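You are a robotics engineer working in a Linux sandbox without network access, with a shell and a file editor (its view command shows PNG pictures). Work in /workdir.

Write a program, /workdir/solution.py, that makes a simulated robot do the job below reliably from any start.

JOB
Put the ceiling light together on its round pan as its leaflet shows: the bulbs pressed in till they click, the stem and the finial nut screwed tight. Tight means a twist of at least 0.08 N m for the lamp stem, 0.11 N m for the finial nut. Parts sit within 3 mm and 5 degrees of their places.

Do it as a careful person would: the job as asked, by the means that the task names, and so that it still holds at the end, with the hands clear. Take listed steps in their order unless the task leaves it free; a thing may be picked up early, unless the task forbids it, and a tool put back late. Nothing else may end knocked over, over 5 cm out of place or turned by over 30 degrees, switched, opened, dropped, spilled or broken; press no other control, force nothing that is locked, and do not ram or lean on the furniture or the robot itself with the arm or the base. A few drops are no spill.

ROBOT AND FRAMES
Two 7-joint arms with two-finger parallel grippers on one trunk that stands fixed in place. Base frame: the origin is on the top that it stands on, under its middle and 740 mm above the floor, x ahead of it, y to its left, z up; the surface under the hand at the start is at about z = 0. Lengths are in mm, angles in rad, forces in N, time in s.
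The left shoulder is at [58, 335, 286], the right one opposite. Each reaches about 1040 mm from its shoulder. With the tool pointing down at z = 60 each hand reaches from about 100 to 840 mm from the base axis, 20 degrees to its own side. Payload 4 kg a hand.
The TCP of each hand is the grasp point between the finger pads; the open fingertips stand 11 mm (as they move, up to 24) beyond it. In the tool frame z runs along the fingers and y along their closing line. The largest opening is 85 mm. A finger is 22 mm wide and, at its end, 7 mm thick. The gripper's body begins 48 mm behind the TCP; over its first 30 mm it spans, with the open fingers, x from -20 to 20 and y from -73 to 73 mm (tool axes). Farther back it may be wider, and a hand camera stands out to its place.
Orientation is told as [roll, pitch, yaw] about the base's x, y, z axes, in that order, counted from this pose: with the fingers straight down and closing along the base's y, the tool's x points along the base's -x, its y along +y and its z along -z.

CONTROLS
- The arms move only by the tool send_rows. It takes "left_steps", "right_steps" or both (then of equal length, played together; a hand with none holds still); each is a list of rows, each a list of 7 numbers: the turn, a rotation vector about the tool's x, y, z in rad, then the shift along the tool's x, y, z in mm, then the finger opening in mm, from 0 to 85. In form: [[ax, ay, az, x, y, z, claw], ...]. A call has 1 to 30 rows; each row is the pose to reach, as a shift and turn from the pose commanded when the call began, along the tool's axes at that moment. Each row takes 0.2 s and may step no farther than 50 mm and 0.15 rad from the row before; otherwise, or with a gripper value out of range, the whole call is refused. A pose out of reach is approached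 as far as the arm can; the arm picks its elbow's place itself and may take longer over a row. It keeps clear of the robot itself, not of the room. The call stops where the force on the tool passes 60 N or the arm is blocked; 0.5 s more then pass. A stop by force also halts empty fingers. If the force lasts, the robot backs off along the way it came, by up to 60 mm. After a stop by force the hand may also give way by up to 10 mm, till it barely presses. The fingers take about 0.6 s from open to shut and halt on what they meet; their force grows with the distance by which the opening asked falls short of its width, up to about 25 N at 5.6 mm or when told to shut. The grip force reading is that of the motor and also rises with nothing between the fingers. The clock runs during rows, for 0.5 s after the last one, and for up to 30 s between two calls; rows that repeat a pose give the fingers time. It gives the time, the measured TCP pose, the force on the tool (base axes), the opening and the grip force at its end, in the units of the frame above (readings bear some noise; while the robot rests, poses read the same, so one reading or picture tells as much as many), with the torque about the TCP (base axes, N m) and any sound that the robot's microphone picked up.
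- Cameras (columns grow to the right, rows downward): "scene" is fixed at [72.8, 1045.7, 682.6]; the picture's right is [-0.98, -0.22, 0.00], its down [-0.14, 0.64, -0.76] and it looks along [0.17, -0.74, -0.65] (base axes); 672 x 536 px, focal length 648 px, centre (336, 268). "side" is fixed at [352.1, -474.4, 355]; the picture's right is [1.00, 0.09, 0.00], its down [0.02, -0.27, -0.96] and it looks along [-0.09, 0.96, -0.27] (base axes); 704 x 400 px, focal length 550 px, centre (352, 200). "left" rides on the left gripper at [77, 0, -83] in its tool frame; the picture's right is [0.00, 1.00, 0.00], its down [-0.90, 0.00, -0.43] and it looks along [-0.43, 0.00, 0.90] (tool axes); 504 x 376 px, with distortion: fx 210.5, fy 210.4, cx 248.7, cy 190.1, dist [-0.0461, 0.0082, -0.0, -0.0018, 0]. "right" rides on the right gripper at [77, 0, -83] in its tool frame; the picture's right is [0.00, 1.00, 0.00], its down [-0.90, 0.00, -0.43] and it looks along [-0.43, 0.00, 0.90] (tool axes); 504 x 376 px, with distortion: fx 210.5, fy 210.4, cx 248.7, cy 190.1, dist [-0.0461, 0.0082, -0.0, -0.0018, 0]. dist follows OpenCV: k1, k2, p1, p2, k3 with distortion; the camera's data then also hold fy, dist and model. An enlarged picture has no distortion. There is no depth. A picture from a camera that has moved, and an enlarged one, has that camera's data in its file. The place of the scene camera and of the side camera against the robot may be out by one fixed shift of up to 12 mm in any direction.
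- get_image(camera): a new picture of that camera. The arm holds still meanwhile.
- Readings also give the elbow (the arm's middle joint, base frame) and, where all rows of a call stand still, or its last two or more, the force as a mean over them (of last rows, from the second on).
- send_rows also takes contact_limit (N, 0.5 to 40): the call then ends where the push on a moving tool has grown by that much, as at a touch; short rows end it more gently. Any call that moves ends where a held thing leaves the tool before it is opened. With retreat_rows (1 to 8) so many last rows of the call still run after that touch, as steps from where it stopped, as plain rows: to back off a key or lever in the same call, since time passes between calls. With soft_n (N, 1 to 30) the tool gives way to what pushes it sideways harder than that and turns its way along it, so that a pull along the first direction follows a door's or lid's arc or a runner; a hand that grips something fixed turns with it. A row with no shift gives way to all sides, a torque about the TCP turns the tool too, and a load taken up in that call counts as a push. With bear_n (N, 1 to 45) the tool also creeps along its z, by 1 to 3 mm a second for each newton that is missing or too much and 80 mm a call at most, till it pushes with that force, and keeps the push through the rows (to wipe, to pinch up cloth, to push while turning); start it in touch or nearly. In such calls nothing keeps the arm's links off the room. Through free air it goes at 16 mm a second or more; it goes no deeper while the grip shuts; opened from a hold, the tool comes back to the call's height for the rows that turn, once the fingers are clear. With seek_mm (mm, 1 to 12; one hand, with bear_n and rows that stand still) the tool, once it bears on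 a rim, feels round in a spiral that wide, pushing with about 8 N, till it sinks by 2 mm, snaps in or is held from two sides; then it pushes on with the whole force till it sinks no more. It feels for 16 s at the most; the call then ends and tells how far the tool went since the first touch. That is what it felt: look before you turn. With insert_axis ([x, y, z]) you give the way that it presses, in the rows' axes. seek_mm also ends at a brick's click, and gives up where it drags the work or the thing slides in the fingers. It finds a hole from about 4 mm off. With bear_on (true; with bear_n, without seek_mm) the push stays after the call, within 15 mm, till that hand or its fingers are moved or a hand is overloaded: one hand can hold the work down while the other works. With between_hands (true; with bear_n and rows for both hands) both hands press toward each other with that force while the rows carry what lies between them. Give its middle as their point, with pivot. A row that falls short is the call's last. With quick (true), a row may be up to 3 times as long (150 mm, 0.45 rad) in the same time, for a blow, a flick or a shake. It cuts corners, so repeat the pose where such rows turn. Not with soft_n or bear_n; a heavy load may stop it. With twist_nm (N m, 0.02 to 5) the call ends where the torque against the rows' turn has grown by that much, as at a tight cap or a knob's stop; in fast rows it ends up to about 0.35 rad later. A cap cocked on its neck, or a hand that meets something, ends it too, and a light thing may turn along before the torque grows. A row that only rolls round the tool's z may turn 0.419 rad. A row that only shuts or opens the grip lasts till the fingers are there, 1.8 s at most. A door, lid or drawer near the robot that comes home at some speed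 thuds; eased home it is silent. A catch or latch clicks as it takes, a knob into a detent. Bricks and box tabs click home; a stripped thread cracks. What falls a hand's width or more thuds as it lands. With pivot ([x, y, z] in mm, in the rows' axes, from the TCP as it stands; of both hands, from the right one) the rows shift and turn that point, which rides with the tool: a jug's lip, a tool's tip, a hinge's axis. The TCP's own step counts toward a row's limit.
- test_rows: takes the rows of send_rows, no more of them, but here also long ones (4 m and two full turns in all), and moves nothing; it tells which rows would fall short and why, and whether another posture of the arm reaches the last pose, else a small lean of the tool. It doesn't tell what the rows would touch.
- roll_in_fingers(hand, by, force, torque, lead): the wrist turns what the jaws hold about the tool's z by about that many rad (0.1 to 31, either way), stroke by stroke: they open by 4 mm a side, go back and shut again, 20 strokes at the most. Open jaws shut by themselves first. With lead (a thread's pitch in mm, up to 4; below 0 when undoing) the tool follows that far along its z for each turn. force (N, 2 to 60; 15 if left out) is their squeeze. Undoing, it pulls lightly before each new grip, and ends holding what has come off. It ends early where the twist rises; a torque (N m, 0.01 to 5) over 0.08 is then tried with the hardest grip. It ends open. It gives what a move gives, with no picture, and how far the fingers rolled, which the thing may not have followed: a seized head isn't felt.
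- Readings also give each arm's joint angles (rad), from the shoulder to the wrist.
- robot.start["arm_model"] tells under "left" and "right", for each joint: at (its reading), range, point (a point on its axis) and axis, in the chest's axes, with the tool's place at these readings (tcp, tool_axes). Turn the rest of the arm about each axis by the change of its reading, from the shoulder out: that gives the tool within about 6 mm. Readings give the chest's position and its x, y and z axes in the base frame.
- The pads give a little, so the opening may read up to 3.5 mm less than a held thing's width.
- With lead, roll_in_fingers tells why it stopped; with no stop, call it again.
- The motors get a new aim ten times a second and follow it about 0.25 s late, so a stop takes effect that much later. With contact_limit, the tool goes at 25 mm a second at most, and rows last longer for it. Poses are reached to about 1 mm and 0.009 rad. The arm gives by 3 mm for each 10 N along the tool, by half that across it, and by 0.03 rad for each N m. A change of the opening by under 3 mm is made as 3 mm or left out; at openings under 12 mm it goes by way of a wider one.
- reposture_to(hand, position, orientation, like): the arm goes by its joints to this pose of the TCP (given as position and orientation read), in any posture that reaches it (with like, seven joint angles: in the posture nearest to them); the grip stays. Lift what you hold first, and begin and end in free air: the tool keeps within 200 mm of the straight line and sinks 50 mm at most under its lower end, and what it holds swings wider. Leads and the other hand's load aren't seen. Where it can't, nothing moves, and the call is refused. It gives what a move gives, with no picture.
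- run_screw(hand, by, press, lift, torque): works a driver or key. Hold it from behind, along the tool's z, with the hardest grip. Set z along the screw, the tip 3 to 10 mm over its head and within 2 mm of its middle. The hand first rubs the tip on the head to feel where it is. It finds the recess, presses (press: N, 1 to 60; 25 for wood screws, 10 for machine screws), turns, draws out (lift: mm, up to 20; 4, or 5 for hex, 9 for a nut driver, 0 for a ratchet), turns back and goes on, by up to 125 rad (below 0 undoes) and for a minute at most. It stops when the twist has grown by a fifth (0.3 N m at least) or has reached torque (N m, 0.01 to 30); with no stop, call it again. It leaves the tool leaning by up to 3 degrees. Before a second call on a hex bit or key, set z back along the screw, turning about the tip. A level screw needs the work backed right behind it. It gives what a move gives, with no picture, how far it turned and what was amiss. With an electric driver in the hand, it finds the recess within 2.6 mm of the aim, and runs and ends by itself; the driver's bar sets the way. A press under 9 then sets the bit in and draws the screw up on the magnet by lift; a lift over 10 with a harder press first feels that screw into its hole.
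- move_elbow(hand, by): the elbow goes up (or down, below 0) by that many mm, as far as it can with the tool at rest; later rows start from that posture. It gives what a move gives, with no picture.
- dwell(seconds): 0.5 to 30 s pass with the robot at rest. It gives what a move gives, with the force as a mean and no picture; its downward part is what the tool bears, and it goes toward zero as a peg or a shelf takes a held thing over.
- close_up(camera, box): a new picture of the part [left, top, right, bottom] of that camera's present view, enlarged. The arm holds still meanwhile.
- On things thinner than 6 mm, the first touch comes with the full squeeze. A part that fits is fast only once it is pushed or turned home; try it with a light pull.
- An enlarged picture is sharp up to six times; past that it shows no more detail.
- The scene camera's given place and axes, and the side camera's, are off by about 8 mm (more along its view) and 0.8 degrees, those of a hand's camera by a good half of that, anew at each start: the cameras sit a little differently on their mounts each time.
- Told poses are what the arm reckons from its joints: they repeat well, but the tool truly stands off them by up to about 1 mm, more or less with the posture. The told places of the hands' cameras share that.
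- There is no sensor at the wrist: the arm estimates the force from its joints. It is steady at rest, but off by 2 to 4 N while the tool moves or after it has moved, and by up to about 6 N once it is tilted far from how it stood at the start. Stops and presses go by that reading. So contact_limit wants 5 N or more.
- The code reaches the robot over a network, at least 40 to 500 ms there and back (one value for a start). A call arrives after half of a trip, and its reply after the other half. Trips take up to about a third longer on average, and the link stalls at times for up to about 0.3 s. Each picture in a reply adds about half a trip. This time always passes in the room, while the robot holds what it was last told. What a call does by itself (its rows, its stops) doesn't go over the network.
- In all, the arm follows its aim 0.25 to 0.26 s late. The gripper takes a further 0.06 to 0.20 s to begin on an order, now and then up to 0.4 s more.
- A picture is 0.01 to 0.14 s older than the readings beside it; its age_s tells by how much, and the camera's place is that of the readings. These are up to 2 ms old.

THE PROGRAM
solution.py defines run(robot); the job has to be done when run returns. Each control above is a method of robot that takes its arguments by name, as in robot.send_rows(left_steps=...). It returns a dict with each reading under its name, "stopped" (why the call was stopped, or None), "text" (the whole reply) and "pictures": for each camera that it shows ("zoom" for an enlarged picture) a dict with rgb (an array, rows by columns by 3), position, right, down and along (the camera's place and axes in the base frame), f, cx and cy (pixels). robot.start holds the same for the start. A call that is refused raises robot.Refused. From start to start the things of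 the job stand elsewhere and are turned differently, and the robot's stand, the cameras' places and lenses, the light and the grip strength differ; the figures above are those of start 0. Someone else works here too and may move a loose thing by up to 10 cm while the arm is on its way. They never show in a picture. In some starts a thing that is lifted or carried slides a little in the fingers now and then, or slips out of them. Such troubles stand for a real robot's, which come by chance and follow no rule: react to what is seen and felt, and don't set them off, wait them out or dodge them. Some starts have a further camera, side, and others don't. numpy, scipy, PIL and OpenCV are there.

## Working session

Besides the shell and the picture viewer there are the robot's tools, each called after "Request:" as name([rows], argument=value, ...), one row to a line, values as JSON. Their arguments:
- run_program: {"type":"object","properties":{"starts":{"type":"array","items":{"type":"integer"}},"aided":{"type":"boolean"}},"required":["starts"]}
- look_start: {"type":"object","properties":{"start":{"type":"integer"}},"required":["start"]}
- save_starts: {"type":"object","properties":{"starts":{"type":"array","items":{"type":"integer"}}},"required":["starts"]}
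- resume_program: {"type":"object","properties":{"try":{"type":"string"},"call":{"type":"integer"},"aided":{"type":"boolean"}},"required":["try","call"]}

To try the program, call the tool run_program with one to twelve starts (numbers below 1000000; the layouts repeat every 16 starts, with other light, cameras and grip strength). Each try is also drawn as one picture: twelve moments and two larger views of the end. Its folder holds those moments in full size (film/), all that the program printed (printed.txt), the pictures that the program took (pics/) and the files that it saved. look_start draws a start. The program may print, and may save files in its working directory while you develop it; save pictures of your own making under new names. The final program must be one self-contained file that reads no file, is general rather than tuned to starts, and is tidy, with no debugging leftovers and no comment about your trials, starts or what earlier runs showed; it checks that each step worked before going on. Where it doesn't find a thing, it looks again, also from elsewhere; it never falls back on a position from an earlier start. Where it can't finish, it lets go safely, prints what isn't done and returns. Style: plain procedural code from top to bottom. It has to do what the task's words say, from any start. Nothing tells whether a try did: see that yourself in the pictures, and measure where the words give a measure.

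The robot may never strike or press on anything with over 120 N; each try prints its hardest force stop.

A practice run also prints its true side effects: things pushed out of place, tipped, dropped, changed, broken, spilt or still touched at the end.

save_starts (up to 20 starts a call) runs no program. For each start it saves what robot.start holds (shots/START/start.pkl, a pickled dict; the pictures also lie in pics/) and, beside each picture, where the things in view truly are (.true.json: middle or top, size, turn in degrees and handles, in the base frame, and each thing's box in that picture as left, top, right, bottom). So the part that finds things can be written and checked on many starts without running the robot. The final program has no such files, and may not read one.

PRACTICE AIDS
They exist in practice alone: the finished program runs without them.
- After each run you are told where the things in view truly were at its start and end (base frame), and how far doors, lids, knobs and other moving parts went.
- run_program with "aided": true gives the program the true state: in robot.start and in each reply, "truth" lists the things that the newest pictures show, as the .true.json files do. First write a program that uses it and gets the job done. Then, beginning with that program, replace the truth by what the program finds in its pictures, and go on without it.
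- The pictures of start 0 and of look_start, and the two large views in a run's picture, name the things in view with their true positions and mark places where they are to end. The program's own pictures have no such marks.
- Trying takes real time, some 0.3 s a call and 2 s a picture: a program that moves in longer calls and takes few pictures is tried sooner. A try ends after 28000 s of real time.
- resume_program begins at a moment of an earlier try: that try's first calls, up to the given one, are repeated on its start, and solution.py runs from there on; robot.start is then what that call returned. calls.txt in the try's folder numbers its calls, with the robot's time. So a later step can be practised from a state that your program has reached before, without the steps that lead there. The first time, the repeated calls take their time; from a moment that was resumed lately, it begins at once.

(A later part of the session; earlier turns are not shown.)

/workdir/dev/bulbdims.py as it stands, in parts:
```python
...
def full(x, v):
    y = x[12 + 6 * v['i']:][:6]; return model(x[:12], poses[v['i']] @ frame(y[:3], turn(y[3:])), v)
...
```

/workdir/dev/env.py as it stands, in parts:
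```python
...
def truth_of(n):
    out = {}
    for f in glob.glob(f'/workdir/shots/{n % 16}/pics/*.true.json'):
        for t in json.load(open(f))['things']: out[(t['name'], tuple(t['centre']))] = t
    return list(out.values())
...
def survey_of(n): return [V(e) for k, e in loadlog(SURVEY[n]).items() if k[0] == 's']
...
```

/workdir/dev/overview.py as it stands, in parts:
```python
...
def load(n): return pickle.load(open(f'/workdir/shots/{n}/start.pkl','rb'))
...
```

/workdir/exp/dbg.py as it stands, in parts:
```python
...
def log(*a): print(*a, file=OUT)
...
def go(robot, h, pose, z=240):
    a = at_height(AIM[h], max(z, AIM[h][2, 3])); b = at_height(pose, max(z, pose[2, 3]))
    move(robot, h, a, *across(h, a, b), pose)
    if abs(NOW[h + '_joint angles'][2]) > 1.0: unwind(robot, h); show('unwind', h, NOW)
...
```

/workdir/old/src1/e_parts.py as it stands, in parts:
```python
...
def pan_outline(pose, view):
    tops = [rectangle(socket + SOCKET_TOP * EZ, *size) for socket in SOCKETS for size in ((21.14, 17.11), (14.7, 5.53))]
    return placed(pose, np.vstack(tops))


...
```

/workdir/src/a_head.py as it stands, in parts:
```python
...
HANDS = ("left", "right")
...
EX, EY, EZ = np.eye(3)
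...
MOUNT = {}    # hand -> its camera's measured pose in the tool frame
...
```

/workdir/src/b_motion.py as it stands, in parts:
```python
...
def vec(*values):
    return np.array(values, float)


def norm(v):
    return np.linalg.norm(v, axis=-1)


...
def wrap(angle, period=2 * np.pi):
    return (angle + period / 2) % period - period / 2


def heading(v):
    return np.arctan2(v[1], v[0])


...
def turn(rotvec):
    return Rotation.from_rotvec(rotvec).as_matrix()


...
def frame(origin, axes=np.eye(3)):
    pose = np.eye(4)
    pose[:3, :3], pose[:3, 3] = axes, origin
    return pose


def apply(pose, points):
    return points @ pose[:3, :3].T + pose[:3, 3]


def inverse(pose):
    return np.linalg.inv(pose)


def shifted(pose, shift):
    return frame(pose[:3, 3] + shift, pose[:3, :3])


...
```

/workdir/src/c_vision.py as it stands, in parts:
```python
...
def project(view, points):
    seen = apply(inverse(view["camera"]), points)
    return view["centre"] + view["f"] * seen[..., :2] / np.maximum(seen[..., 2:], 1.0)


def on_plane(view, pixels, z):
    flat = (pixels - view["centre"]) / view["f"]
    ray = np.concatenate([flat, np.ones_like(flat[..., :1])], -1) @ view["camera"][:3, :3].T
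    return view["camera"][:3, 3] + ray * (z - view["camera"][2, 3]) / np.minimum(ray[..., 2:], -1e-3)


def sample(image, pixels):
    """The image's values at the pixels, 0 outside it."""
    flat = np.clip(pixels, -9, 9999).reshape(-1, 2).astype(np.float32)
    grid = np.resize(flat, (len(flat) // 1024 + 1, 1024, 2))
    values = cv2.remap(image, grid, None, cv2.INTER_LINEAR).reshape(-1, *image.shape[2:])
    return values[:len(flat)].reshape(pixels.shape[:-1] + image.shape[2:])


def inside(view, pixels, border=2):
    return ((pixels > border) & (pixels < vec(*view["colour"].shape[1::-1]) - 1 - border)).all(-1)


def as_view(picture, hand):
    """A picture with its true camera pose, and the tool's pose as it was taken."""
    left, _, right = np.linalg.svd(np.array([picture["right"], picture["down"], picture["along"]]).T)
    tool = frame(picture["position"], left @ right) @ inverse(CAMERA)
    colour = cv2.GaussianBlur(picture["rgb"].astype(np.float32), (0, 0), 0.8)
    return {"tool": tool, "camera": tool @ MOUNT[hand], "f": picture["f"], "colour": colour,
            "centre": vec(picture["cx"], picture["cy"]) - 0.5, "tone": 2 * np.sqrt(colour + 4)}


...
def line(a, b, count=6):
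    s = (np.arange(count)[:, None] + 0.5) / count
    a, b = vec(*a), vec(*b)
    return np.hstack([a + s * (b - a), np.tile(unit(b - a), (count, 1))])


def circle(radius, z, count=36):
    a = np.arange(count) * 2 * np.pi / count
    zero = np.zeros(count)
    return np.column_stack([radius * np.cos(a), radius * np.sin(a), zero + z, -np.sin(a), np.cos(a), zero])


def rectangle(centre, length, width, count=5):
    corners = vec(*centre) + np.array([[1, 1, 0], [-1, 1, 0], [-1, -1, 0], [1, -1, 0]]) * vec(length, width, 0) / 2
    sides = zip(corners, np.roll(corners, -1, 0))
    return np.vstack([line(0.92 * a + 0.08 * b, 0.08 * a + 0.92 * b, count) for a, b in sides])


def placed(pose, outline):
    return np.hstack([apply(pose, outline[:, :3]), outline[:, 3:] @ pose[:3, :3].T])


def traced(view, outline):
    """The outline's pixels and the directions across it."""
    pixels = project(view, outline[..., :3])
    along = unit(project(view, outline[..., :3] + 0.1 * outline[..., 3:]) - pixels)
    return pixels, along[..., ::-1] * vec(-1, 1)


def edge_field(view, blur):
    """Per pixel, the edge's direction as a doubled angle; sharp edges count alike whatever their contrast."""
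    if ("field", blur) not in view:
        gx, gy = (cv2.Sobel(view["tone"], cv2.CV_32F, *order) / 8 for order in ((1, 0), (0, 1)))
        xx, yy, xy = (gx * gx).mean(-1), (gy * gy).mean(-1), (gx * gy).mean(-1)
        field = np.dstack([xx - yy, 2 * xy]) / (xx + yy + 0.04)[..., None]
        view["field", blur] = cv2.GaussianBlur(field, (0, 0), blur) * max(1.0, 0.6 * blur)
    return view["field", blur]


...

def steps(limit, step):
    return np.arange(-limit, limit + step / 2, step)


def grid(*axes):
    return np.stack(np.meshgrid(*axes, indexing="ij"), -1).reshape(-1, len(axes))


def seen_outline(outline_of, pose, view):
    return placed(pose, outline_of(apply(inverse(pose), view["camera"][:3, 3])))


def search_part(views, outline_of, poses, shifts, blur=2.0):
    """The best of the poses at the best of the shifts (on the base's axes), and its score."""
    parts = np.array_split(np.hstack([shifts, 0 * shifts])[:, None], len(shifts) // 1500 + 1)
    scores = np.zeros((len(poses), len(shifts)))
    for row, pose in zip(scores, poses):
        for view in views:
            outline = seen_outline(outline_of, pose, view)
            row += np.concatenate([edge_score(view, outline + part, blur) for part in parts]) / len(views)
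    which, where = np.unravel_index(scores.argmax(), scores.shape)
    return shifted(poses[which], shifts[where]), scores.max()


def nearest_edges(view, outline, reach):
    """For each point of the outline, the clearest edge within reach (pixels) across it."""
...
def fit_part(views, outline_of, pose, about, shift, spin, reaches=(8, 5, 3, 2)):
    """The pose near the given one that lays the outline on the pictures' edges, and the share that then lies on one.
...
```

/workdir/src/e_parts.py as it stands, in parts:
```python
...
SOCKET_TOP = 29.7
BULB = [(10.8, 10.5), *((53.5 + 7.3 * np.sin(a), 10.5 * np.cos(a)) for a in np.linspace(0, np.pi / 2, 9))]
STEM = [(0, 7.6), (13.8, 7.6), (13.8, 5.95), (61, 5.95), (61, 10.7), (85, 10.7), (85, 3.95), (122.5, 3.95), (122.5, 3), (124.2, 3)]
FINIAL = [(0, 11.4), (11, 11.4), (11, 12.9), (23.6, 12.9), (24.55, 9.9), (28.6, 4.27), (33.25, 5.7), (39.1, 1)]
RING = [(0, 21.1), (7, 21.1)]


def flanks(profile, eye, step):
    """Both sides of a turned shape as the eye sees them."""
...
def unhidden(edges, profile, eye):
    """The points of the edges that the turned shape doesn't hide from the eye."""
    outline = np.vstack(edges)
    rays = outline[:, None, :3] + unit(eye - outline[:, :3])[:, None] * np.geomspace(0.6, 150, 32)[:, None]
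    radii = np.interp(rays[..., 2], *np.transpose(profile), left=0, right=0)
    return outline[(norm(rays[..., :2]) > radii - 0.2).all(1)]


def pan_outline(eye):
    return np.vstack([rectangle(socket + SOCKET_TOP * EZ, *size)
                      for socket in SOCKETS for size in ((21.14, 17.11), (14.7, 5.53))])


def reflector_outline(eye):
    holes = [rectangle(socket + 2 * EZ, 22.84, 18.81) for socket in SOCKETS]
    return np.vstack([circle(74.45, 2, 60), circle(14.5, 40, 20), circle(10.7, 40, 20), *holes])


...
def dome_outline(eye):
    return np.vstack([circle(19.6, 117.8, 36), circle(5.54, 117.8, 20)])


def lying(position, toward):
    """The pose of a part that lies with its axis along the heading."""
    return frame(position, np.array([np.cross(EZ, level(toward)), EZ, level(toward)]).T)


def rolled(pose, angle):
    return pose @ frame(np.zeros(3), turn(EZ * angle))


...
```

View /workdir/view/a.png

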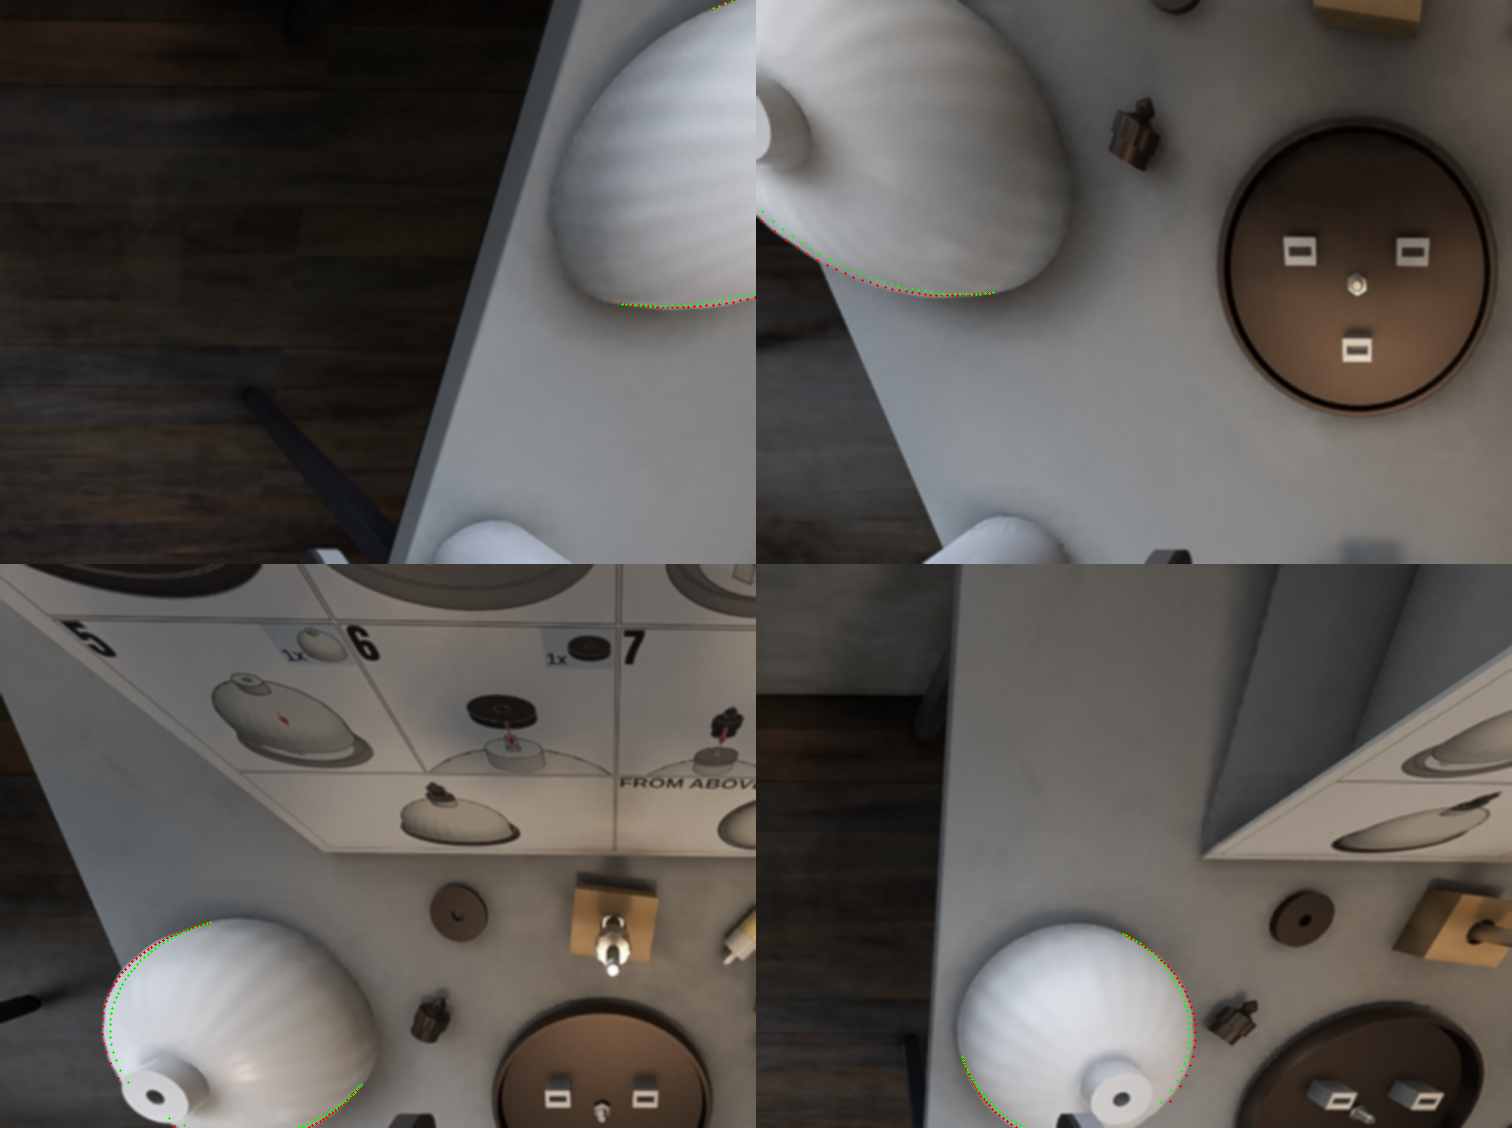

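```bash
cd /workdir && python3 - <<'E'
s=open('src/c_vision.py').read()
i=s.index('def edge_field'); j=s.index('def steps')
s=s[:i]+'''def edge_directions(colour):
    """Per pixel, the edge's direction as a doubled angle; sharp edges count alike whatever their contrast."""
    gx, gy = (cv2.Sobel(np.sqrt(colour + 4), cv2.CV_32F, *order) / 4 for order in ((1, 0), (0, 1)))
    xx, yy, xy = (cv2.transform(product, np.full((1, 3), 1 / 3)) for product in (gx * gx, gy * gy, gx * gy))
    return np.dstack([xx - yy, 2 * xy]) / (xx + yy + 0.04)[..., None]


def edge_score(view, outlines, blur):
    """For each outline, the number of its points that agree with the picture's edges."""
    if ("edges", blur) not in view:
        view["edges", blur] = cv2.GaussianBlur(edge_directions(view["colour"]), (0, 0), blur) * max(1.0, 0.6 * blur)
    pixels, normal = traced(view, outlines)
    field = sample(view["edges", blur], pixels)
    agreement = field[..., 0] * (normal[..., 0] ** 2 - normal[..., 1] ** 2) + field[..., 1] * 2 * normal.prod(-1)
    return np.minimum(agreement, 1.0).sum(-1)


'''+s[j:]
i=s.index('    scores = np.zeros((len(poses), len(shifts)))'); j=s.index('    which, where')
s=s[:i]+'''    scores = np.zeros((len(poses), len(shifts)))
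    for row, pose in zip(scores, poses):
        visible = 0
        for view in views:
            outline = seen_outline(outline_of, pose, view)
            outline = outline[inside(view, project(view, outline[:, :3]))]
            row += np.concatenate([edge_score(view, outline + part, blur) for part in parts])
            visible += len(outline)
        row /= max(visible, 30)
'''+s[j:]
s=s.replace('''    return {"tool": tool, "camera": tool @ MOUNT[hand], "f": picture["f"], "colour": colour,
            "centre": vec(picture["cx"], picture["cy"]) - 0.5, "tone": 2 * np.sqrt(colour + 4)}''','''    return {"hand": hand, "tool": tool, "camera": tool @ MOUNT[hand], "colour": colour,
            "f": picture["f"], "centre": vec(picture["cx"], picture["cy"]) - 0.5}''')
i=s.index('def on_plane'); j=s.index('def sample')
s=s[:i]+s[j:]
open('src/c_vision.py','w').write(s)

s=open('src/e_parts.py').read()
s=s.replace('RING = [(0, 21.1), (7, 21.1)]','''RING = [(0, 21.1), (7, 21.1)]
PAN = [(0, 100), (18, 100), (18, 56), (SOCKET_TOP, 56)]
REFLECTOR = [(0, 74.45), (2, 74.45), (2, 14.5), (40, 14.5)]
DOME = [(0, 88), (20, 87.6), (40, 85.2), (55, 81), (70, 73), (80, 63.4), (90, 46), (98, 19.6), (117.8, 19.6)]''')
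s=s.replace('''    return np.vstack([rectangle(socket + SOCKET_TOP * EZ, *size)
                      for socket in SOCKETS for size in ((21.14, 17.11), (14.7, 5.53))])''','''    tops = [rectangle(socket + SOCKET_TOP * EZ, *size) for socket in SOCKETS for size in ((21.14, 17.11), (14.7, 5.53))]
    return np.vstack(tops + [circle(100, 18, 48)])''')
s=s.replace('''    return np.vstack([circle(19.6, 117.8, 36), circle(5.54, 117.8, 20)])
''','''    return unhidden([circle(19.6, 117.8), circle(5.54, 117.8, 20), circle(88, 0)], DOME, eye)


def leaflet_outline(eye):
    """The sloping sides of a leaflet on its stand, whose origin is the middle of its foot."""
    return np.vstack([line((0, y, 0), (110, y, 190), 30) for y in (-210, 210)] + [line((0, -210, 0), (0, 210, 0), 20)])


# Per kind: its outline and profile; the width where it is gripped upright, and how far down the fingertips go.
PARTS = {"pan": dict(outline=pan_outline, profile=PAN, width=8, floor=12),
         "reflector": dict(outline=reflector_outline, profile=REFLECTOR, width=29, floor=23.5),
         "bulb": dict(outline=bulb_outline, profile=[(0, 7), (10.8, 7), *BULB], width=21, floor=34),
         "stem": dict(outline=stem_outline, profile=STEM, width=22.5, floor=62),
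         "dome": dict(outline=dome_outline, profile=DOME, width=39, floor=100),
         "ring": dict(outline=ring_outline, profile=RING, width=42, floor=1),
         "finial": dict(outline=finial_outline, profile=FINIAL, width=26.5, floor=11.5)}


def surface(profile, step):
    """Points all over a turned shape."""
    corners = np.array([(profile[0][0], 0), *profile, (profile[-1][0], 0)], float)
    rings = np.vstack([np.linspace(a, b, int(norm(b - a) / step) + 2) for a, b in zip(corners, corners[1:])])
    return np.vstack([circle(r, h, int(6.3 * r / step) + 4)[:, :3] for h, r in rings])
''')
s=s.replace('''def rolled(pose, angle):''','''def standing(position, yaw=0.0):
    return frame(position, turn(EZ * yaw))


def rolled(pose, angle):''')
open('src/e_parts.py','w').write(s)
E
cat > src/f_survey.py <<'E'


# ---------------------------------------------------------------- finding things on the table
# The plan is a grid of cells on the table: its rows run along x, its columns along y.

CELL = 2.0
CORNER = np.array([-100.0, -960.0])
PLAN = (460, 1000)


def plan_to_pixels(view, z):
    cells = [[0, CELL, CORNER[0]], [CELL, 0, CORNER[1]], [0, 0, z], [0, 0, 1]]
    lens = [[view["f"], 0, view["centre"][0]], [0, view["f"], view["centre"][1]], [0, 0, 1]]
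    return lens @ inverse(view["camera"])[:3] @ cells


def on_plan(view, image, z):
    return cv2.warpPerspective(image, plan_to_pixels(view, z), PLAN[::-1], flags=cv2.WARP_INVERSE_MAP | cv2.INTER_LINEAR)


def cells_of(points):
    cells = np.clip(np.rint((points[..., :2] - CORNER) / CELL).astype(int), 0, np.array(PLAN) - 1)
    return cells[..., 0], cells[..., 1]


def mean_plan(views, z, layer_of):
    """The mean over the views of layer_of(the view's colours and tints as they fall on the plan at height z)."""
    total, count = 0, np.zeros(PLAN, np.float32)
    for view in views:
        seen = cv2.erode(on_plan(view, np.ones(view["colour"].shape[:2], np.uint8), z), np.ones((5, 5)))
        total = total + np.atleast_3d(layer_of(view)) * seen[..., None]
        count += seen
    return total / np.maximum(count, 1)[..., None]


def add_tints(views):
    """Tells of each pixel how much lighter, warmer and greener than the table it is."""
    for hand in HANDS:
        own = [view for view in views if view["hand"] == hand]
        logs = np.log(np.vstack([view["colour"][::6, ::6].reshape(-1, 3) for view in own]) + 4)
        table = np.median(logs[logs.mean(1) > np.quantile(logs.mean(1), 0.4)], 0)
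        for view in own:
            view["tint"] = cv2.transform(np.log(view["colour"] + 4) - table,
                                         np.array([[1 / 3, 1 / 3, 1 / 3], [1, 0, -1], [-0.6, 1, -0.4]]))


def edge_plan(views, z):
    return mean_plan(views, z, lambda view: edge_directions(on_plan(view, view["colour"], z)))


def match_plan(edges, outline):
    """Per cell, how well the plan's edges agree with a level outline about it."""
    half = np.ceil(abs(outline[:, :2]).max(0) / CELL).astype(int) + 4
    kernel = np.zeros((*(2 * half + 1), 2), np.float32)
    angle = 2 * np.arctan2(-outline[:, 4], outline[:, 3])
    np.add.at(kernel, tuple((np.rint(outline[:, :2] / CELL).astype(int) + half).T), np.stack([np.cos(angle), np.sin(angle)], 1))
    kernel = cv2.GaussianBlur(kernel, (0, 0), 0.8) / len(outline)
    return sum(cv2.filter2D(edges[..., k], -1, kernel[..., k], borderType=cv2.BORDER_CONSTANT) for k in (0, 1))


def blob_plan(layer, radius):
    """Per cell, how much a round patch about it stands out from its surroundings."""
    return cv2.GaussianBlur(layer, (0, 0), 0.6 * radius / CELL) - cv2.GaussianBlur(layer, (0, 0), 1.8 * radius / CELL)


def peaks(score, count, gap):
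    """The places of the highest scores, a gap apart."""
    score, places = score.copy(), []
    for _ in range(count):
        row, column = np.unravel_index(score.argmax(), PLAN)
        places.append(vec(*(CORNER + CELL * vec(row, column)), 0))
        cv2.circle(score, (int(column), int(row)), int(gap / CELL), float(score.min()), -1)
    return places


def views_of(views, point, count=6):
    """The views that show the point, the nearest first."""
    showing = [view for view in views if inside(view, project(view, point), 12)]
    return sorted(showing, key=lambda view: norm(view["camera"][:3, 3] - point))[:count]


def all_round(count):
    return np.arange(count) * 2 * np.pi / count


def hints(kind, views):
    """Per cell, a sign of a part of that kind; and the ways in which it may rest with that sign at the origin."""
    if kind == "bulb":
        tint = mean_plan(views, 12, lambda view: np.clip(on_plan(view, view["tint"], 12), -0.8, 0.8))
        return blob_plan(0.5 * tint[..., 0] + tint[..., 1] + 3 * tint[..., 2], 12), \
            [lying(10.5 * EZ, a) @ frame(-43 * EZ) for a in all_round(24)]
    if kind == "finial":
        tint = mean_plan(views, 12, lambda view: np.clip(on_plan(view, view["tint"], 12), -1.2, 0))
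        return blob_plan(-tint[..., 0], 14), [lying(12.6 * EZ, a) @ frame(-15 * EZ) for a in all_round(24)] + [np.eye(4)]
    z, radius, foot, turns = {"pan": (18, 100, 0, 90), "reflector": (2, 74.45, 0, 72), "dome": (118, 19.6, 0, 1),
                              "ring": (7, 21.1, 0, 1), "stem": (91, 10.7, 6, 1)}[kind]
    return match_plan(edge_plan(views, z), circle(radius, 0, 400)), [standing(foot * EZ, a) for a in all_round(turns)]


def find(kind, views, allowed):
    """Poses where a part of that kind seems to rest, each with a score, the likeliest first."""
    signs, poses = hints(kind, views)
    outline_of, found = PARTS[kind]["outline"], []
    for place in peaks(np.where(allowed, signs, signs.min()), 3 if len(poses) > 30 else 10, 20):
        near = views_of(views, place + poses[0][2, 3] * EZ + (kind in ("dome", "stem")) * 80 * EZ)
        if near:
            pose, _ = search_part(near, outline_of, [shifted(pose, place) for pose in poses],
                                  grid(steps(4, 2), steps(4, 2), [0, 4, 8]), 2.0)
            upright = pose[2, 2] > 0.7
            about = frame(pose[:3, 3]) if upright else pose @ frame(25 * EZ)
            spin = (0, 0, 0.05) if upright else (0.1, 0.1, 0)
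            pose, _ = fit_part(near, outline_of, pose, about, (3, 3, 3), spin, (4, 3, 2))
            found.append(search_part(near, outline_of, [pose], np.zeros((1, 3)), 1.0))
    return sorted(found, key=lambda item: -item[1])


def find_leaflets(views):
    edges, yaws, found = edge_plan(views, 0), steps(0.12, 0.015), []
    foot = line((0, -210, 0), (0, 210, 0), 400)
    scores = np.array([match_plan(edges, placed(standing(np.zeros(3), yaw), foot)) for yaw in yaws])
    for place in peaks(scores.max(0), 16, 60):
        pose = standing(place, yaws[scores[(slice(None), *cells_of(place))].argmax()])
        near = [view for view in views if inside(view, project(view, placed(pose, foot)[::20, :3])).any()]
        found.append(search_part(near, leaflet_outline, [pose], grid(steps(4, 2), steps(60, 2), [0]) @ pose[:3, :3].T, 1.5))
    return sorted(found, key=lambda item: -item[1])
E
cat > dev/find1.py <<'E'
exec(open('/workdir/dev/env.py').read())
import time
NAMES = dict(pan='lamp pan', reflector='reflector', bulb='light bulb', stem='lamp stem', dome='dome shade', ring='trim ring', finial='finial nut')
MID = dict(bulb=30.4, finial=19.6)
kinds = sys.argv[1].split(',')
for n in map(int, sys.argv[2:]):
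    vs = survey_of(n); add_tints(vs); T = truth_of(n)
    for kind in kinds:
        t0 = time.time()
        if kind == 'leaflet':
            f = find_leaflets(vs); print(n, kind, [t['centre'][:2] for t in T if t['name'] == 'leaflet'], ' '.join(f"{p[0,3]+96.5:.0f},{p[1,3]:.0f}:{s:.2f}" for p, s in f[:7]), f'{time.time() - t0:.1f}s'); continue
        f = find(kind, vs, np.ones(PLAN, bool)); tr = [t for t in T if t['name'] == NAMES[kind]]; out = []
        for p, s in f[:6 if kind == 'bulb' else 4]:
            c = apply(p, MID.get(kind, 0) * EZ); t = min(tr, key=lambda t: norm(c[:2] - t['centre'][:2])); d = norm(c[:2] - t['centre'][:2])
            a = np.degrees(wrap(heading(p[:3, 2]) + np.pi / 2 - np.radians(t['yaw']) if kind in MID else heading(p[:3, 0]) - np.radians(t['yaw'])))
            out.append(f"OK{s:.2f}(d{d:.1f} z{c[2]:.0f}" + (f" a{a:.0f})" if kind not in ('stem', 'dome', 'ring') else ')') if d < 8 else f"{s:.2f}@{c[0]:.0f},{c[1]:.0f}")
        print(n, kind, ' '.join(out), f'{time.time() - t0:.1f}s', flush=True)
E
export OMP_NUM_THREADS=1; python3 dev/find1.py pan,reflector,dome,stem,ring,bulb,finial,leaflet 3 & python3 dev/find1.py pan,reflector,dome,stem,ring,bulb,finial,leaflet 0 > /tmp/b; wait; cat /tmp/b
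```

```text
3 pan OK0.75(d0.6 z-0 a0) 0.19@305,-1 0.14@370,290 6.1s
3 reflector OK0.77(d1.2 z1 a-0) 0.16@271,10 0.10@400,288 4.0s
3 dome OK0.76(d0.5 z0) 0.20@500,148 0.18@288,-881 0.17@586,144 1.5s
3 stem OK0.47(d0.4 z6) 0.22@470,1014 0.17@587,-679 0.16@447,888 1.8s
3 ring OK0.77(d0.6 z0) 0.45@456,-528 0.40@391,148 0.39@456,-853 1.7s
3 bulb OK0.44(d0.7 z10 a2) OK0.43(d0.9 z10 a11) OK0.42(d0.9 z10 a7) 0.35@271,-949 0.30@268,-969 0.30@353,-965 4.7s
3 finial OK0.53(d1.0 z13 a-0) 0.40@268,-970 0.34@464,-856 0.32@468,-793 3.4s
3 leaflet [[616.0, -1.0]] 618,-690:0.72 616,0:0.69 616,2:0.58 616,-2:0.51 620,-700:0.50 716,618:0.50 716,616:0.47 2.5s
0 pan OK0.72(d2.1 z-2 a-1) 0.22@245,361 0.16@172,592 4.8s
0 reflector OK0.72(d2.0 z-0 a-0) 0.16@210,361 0.15@254,325 3.6s
0 dome OK0.76(d1.5 z-1) 0.20@466,247 0.16@513,271 0.16@456,-225 1.6s
0 stem OK0.45(d2.4 z6) 0.22@588,-275 0.21@600,976 0.19@580,894 1.7s
0 ring 0.41@457,-452 0.40@457,-129 OK0.38(d2.6 z-0) 0.36@478,288 1.6s
0 bulb OK0.45(d2.2 z17 a91) OK0.45(d1.9 z10 a179) OK0.43(d2.2 z10 a59) 0.30@436,250 0.25@407,380 0.20@409,251 6.5s
0 finial OK0.52(d2.4 z12 a0) 0.48@271,-27 0.40@272,-555 0.21@358,-559 4.6s
0 leaflet [[613.0, 404.0]] 618,-290:0.70 615,400:0.64 615,400:0.60 614,402:0.51 388,-346:0.43 618,-400:0.40 484,-342:0.39 2.7s
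```

```bash
cd /workdir && cat > dev/find2.py <<'E'
exec(open('/workdir/dev/env.py').read())
NAMES = dict(pan='lamp pan', reflector='reflector', bulb='light bulb', stem='lamp stem', dome='dome shade', ring='trim ring', finial='finial nut')
MID = dict(bulb=30.4, finial=19.6)
out = []
for n in map(int, sys.argv[2:]):
    vs = survey_of(n); add_tints(vs); T = truth_of(n)
    for kind in NAMES:
        tr = [t for t in T if t['name'] == NAMES[kind]]
        for p, s in find(kind, vs, np.ones(PLAN, bool)):
            c = apply(p, MID.get(kind, 0) * EZ); t = min(tr, key=lambda t: norm(c[:2] - t['centre'][:2])); d = c[:2] - t['centre'][:2]
            probe = dict(bulb=circle(4, 43, 8), finial=circle(5, 14, 8), ring=circle(13, 7, 8)).get(kind, circle(4, 0, 8))
            pts = placed(p, probe)[:, :3]; near = views_of(vs, pts[0])
            tint = np.median([sample(v['tint'], project(v, pts)).mean(0) for v in near], 0) if near else np.zeros(3)
            out.append(dict(n=n, kind=kind, pose=p, s=s, d=d, ok=norm(d) < 7, tint=tint, c=c))
    out += [dict(n=n, kind='leaflet', pose=p, s=s) for p, s in find_leaflets(vs)]
pickle.dump(out, open(f'/tmp/f{sys.argv[1]}.pkl', 'wb'))
E
export OMP_NUM_THREADS=1; python3 dev/find2.py a 0 1 2 3 4 5 6 7 & python3 dev/find2.py b 8 9 10 11 12 13 14 15; wait
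cat > dev/t.py <<'E'
exec(open('/workdir/dev/env.py').read())
R = sum([pickle.load(open(f'/tmp/f{k}.pkl', 'rb')) for k in 'ab'], [])
for kind in ('pan', 'reflector', 'dome', 'stem', 'ring', 'bulb', 'finial'):
    ok = [r for r in R if r['kind'] == kind and r['ok'] and r['s'] > .3]; no = sorted([r for r in R if r['kind'] == kind and not r['ok']], key=lambda r: -r['s'])
    t = np.array([r['tint'] for r in ok]); print(kind, len(ok), 'scores', np.sort([r['s'] for r in ok])[[0, 1, 2, 3, -1]], 'tint', t.min(0), t.max(0))
    if kind in ('ring', 'bulb', 'finial'):
        for r in no[:60:5]: print('     no', r['n'], round(r['s'], 2), r['c'].round(), r['tint'])
    else: print('     no', [round(r['s'], 2) for r in no[:4]])
for n in range(16): print(n, *[(r['kind'][:3], np.append(r['d'], r['c'][2]).round(1).tolist()) for r in R if r['n'] == n and r['kind'] in ('pan', 'reflector', 'dome') and r['ok'] and r['s'] > .4], [(int(r['pose'][0, 3]), int(r['pose'][1, 3]), round(float(r['s']), 2)) for r in R if r['n'] == n and r['kind'] == 'leaflet' and r['s'] > .52])
E
python3 dev/t.py
```

```text
pan 16 scores [0.67 0.71 0.71 0.72 0.75] tint [-1.    0.04 -0.03] [-0.18  0.22 -0.  ]
     no [np.float64(0.31), np.float64(0.3), np.float64(0.27), np.float64(0.26)]
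reflector 16 scores [0.7  0.72 0.73 0.73 0.83] tint [-0.58 -0.21  0.  ] [-0.11 -0.1   0.02]
     no [np.float64(0.21), np.float64(0.2), np.float64(0.2), np.float64(0.19)]
dome 16 scores [0.69 0.69 0.69 0.73 0.78] tint [ 0.36 -0.23 -0.  ] [ 0.76 -0.11  0.01]
     no [np.float64(0.37), np.float64(0.28), np.float64(0.27), np.float64(0.24)]
stem 16 scores [0.41 0.41 0.42 0.43 0.49] tint [-0.76  0.38 -0.  ] [-0.33  0.58  0.01]
     no [np.float64(0.45), np.float64(0.4), np.float64(0.27), np.float64(0.25)]
ring 16 scores [0.36 0.38 0.46 0.7  0.82] tint [-0.96  0.14 -0.05] [0.04 0.4  0.06]
     no 13 0.5 [ 455. -528.    6.] [-0.29 -0.05  0.08]
     no 5 0.45 [420. 759.   4.] [-1.01 -0.02 -0.01]
     no 9 0.44 [487. 680.   2.] [-0.86 -0.01 -0.02]
     no 14 0.43 [ 455. -502.    6.] [-0.53 -0.06  0.08]
     no 15 0.41 [407. -77.   2.] [-0.34 -0.06  0.12]
     no 13 0.4 [ 455. -852.    6.] [-0.82 -0.17  0.22]
     no 9 0.39 [ 454. -452.    5.] [-0.5  -0.08  0.11]
     no 15 0.37 [407. 583.   9.] [-0.94  0.06 -0.01]
     no 12 0.35 [ 268. -959.    4.] [-0.73  0.71  0.15]
     no 15 0.34 [308. -58.  10.] [-0.41  0.38  0.02]
     no 0 0.34 [269. -29.   5.] [-0.51  0.49  0.09]
     no 11 0.33 [ 266. -961.    0.] [-0.65  0.7   0.15]
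bulb 49 scores [0.3  0.34 0.36 0.39 0.58] tint [-0.09  0.06  0.01] [0.36 0.54 0.11]
     no 7 0.44 [88. 78. 10.] [0.33 0.39 0.11]
     no 13 0.32 [ 267. -968.   11.] [-0.63  1.07  0.22]
     no 12 0.3 [ 351. -966.   22.] [-1.    1.28  0.27]
     no 3 0.3 [ 353. -965.   24.] [-0.98  1.23  0.25]
     no 1 0.28 [ 271. -858.   22.] [-0.68  1.01  0.21]
     no 15 0.27 [386. 220.  16.] [-0.2   0.57  0.01]
     no 7 0.26 [ 269. -856.   12.] [-0.83  0.92  0.19]
     no 6 0.25 [ 347. -975.   10.] [-0.95  1.27  0.26]
     no 5 0.25 [407. 304.  15.] [-0.06  0.52  0.01]
     no 8 0.23 [ 271. -859.   10.] [-1.02  1.11  0.23]
     no 12 0.23 [ 595. -692.   11.] [-0.76  0.62  0.11]
     no 11 0.22 [ 596. -691.    7.] [-0.65  0.63  0.1 ]
finial 16 scores [0.44 0.5  0.5  0.51 0.57] tint [-1.28  0.15 -0.05] [-0.74  0.32 -0.03]
     no 12 0.57 [ 270. -956.   20.] [-0.66  1.14  0.24]
     no 12 0.46 [ 270. -424.   21.] [-0.46  0.97  0.21]
     no 14 0.39 [ 272. -606.   21.] [-0.68  1.08  0.22]
     no 8 0.35 [ 274. -845.   30.] [-0.76  1.02  0.21]
     no 2 0.3 [ 359. -862.   20.] [-0.96  1.18  0.24]
     no 12 0.29 [ 357. -417.   23.] [-0.75  1.08  0.19]
     no 12 0.27 [ 357. -961.   19.] [-1.01  1.19  0.24]
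     no 1 0.25 [ 356. -319.   19.] [-0.82  1.04  0.19]
     no 2 0.23 [ 357. -321.   21.] [-0.86  1.09  0.22]
     no 11 0.23 [414. 159.  19.] [-0.9   0.22 -0.05]
     no 5 0.22 [ 468. -148.   17.] [-1.83 -0.14  0.26]
     no 3 0.22 [ 464. -587.   17.] [-1.84 -0.12  0.28]
0 ('pan', [1.4, -1.6, -1.8]) ('ref', [1.4, -1.3, -0.1]) ('dom', [1.5, 0.2, -1.3]) [(522, -290, 0.7), (518, 400, 0.64), (518, 399, 0.6)]
1 ('pan', [0.5, 1.1, 0.1]) ('ref', [0.8, 0.8, 0.4]) ('dom', [0.0, 0.4, 0.1]) [(522, 110, 0.7), (522, -588, 0.69), (522, -588, 0.57), (522, 110, 0.56)]
2 ('pan', [0.2, -1.2, 0.2]) ('ref', [1.2, -1.2, 0.7]) ('dom', [0.2, -0.9, 0.6]) [(522, 110, 0.71), (522, -590, 0.67), (522, 110, 0.56)]
3 ('pan', [0.3, 0.5, -0.4]) ('ref', [1.1, 0.6, 0.9]) ('dom', [-0.4, 0.3, 0.3]) [(522, -690, 0.72), (520, 0, 0.69), (520, 2, 0.58)]
4 ('pan', [0.3, -0.0, 0.4]) ('ref', [0.7, 0.0, 1.4]) ('dom', [1.1, -0.7, 0.2]) [(520, -190, 0.73), (520, 510, 0.72), (522, -188, 0.57), (522, 512, 0.55)]
5 ('pan', [-0.2, 0.6, -0.0]) ('ref', [0.8, 1.1, 0.6]) ('dom', [-0.1, 0.9, 0.5]) [(522, -240, 0.72), (514, 460, 0.66), (514, 460, 0.61), (515, 459, 0.59)]
6 ('pan', [0.4, -0.4, 0.3]) ('ref', [0.6, 0.1, 0.8]) ('dom', [0.4, -0.4, 0.6]) [(522, -690, 0.7), (522, 10, 0.69), (522, 10, 0.63), (624, 616, 0.53)]
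7 ('pan', [0.9, 0.7, 0.7]) ('ref', [0.3, 1.1, 0.5]) ('dom', [1.3, 0.1, 0.6]) [(522, -590, 0.65), (514, 129, 0.64)]
8 ('pan', [0.1, -0.2, 0.2]) ('ref', [-0.2, -0.2, 0.6]) ('dom', [0.9, 0.6, 0.6]) [(518, 60, 0.71), (522, -590, 0.66), (516, 58, 0.6)]
9 ('pan', [1.3, 0.5, -0.1]) ('ref', [0.6, 0.7, 0.4]) ('dom', [0.6, 1.3, 0.5]) [(516, 364, 0.7), (522, -290, 0.63), (516, 364, 0.62)]
10 ('pan', [-0.4, 0.7, 0.2]) ('ref', [-0.2, 0.6, 1.1]) ('dom', [-0.1, 1.1, 0.6]) [(522, -190, 0.71), (516, 538, 0.67), (522, -188, 0.6)]
11 ('pan', [0.4, 0.3, 0.1]) ('ref', [0.0, 0.6, 1.0]) ('dom', [0.2, 0.4, 0.9]) [(520, -690, 0.7), (520, 35, 0.69), (520, 36, 0.63), (522, -698, 0.56)]
12 ('pan', [1.1, 0.7, 0.5]) ('ref', [-0.1, 0.2, 0.9]) ('dom', [1.1, -0.1, 0.4]) [(520, -690, 0.72), (522, 10, 0.71), (522, 10, 0.64), (520, -690, 0.63), (522, 12, 0.63), (522, -698, 0.56)]
13 ('pan', [0.9, -0.1, 0.0]) ('ref', [-0.5, -1.0, 1.5]) ('dom', [0.1, 0.4, 0.6]) [(520, -690, 0.68), (522, 10, 0.67), (520, -690, 0.6), (522, 12, 0.56), (522, -698, 0.53)]
14 ('pan', [-0.1, 0.0, 0.4]) ('ref', [-0.4, 0.8, 0.5]) ('dom', [0.2, 0.6, 0.6]) [(520, 360, 0.72), (520, -340, 0.71), (520, 360, 0.62), (520, -340, 0.57)]
15 ('pan', [1.0, 1.2, -0.9]) ('ref', [1.4, 1.7, 0.8]) ('dom', [1.0, 0.5, 0.7]) [(472, -238, 0.7), (472, -238, 0.65), (461, 456, 0.64), (463, 455, 0.6), (464, 457, 0.57)]
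```

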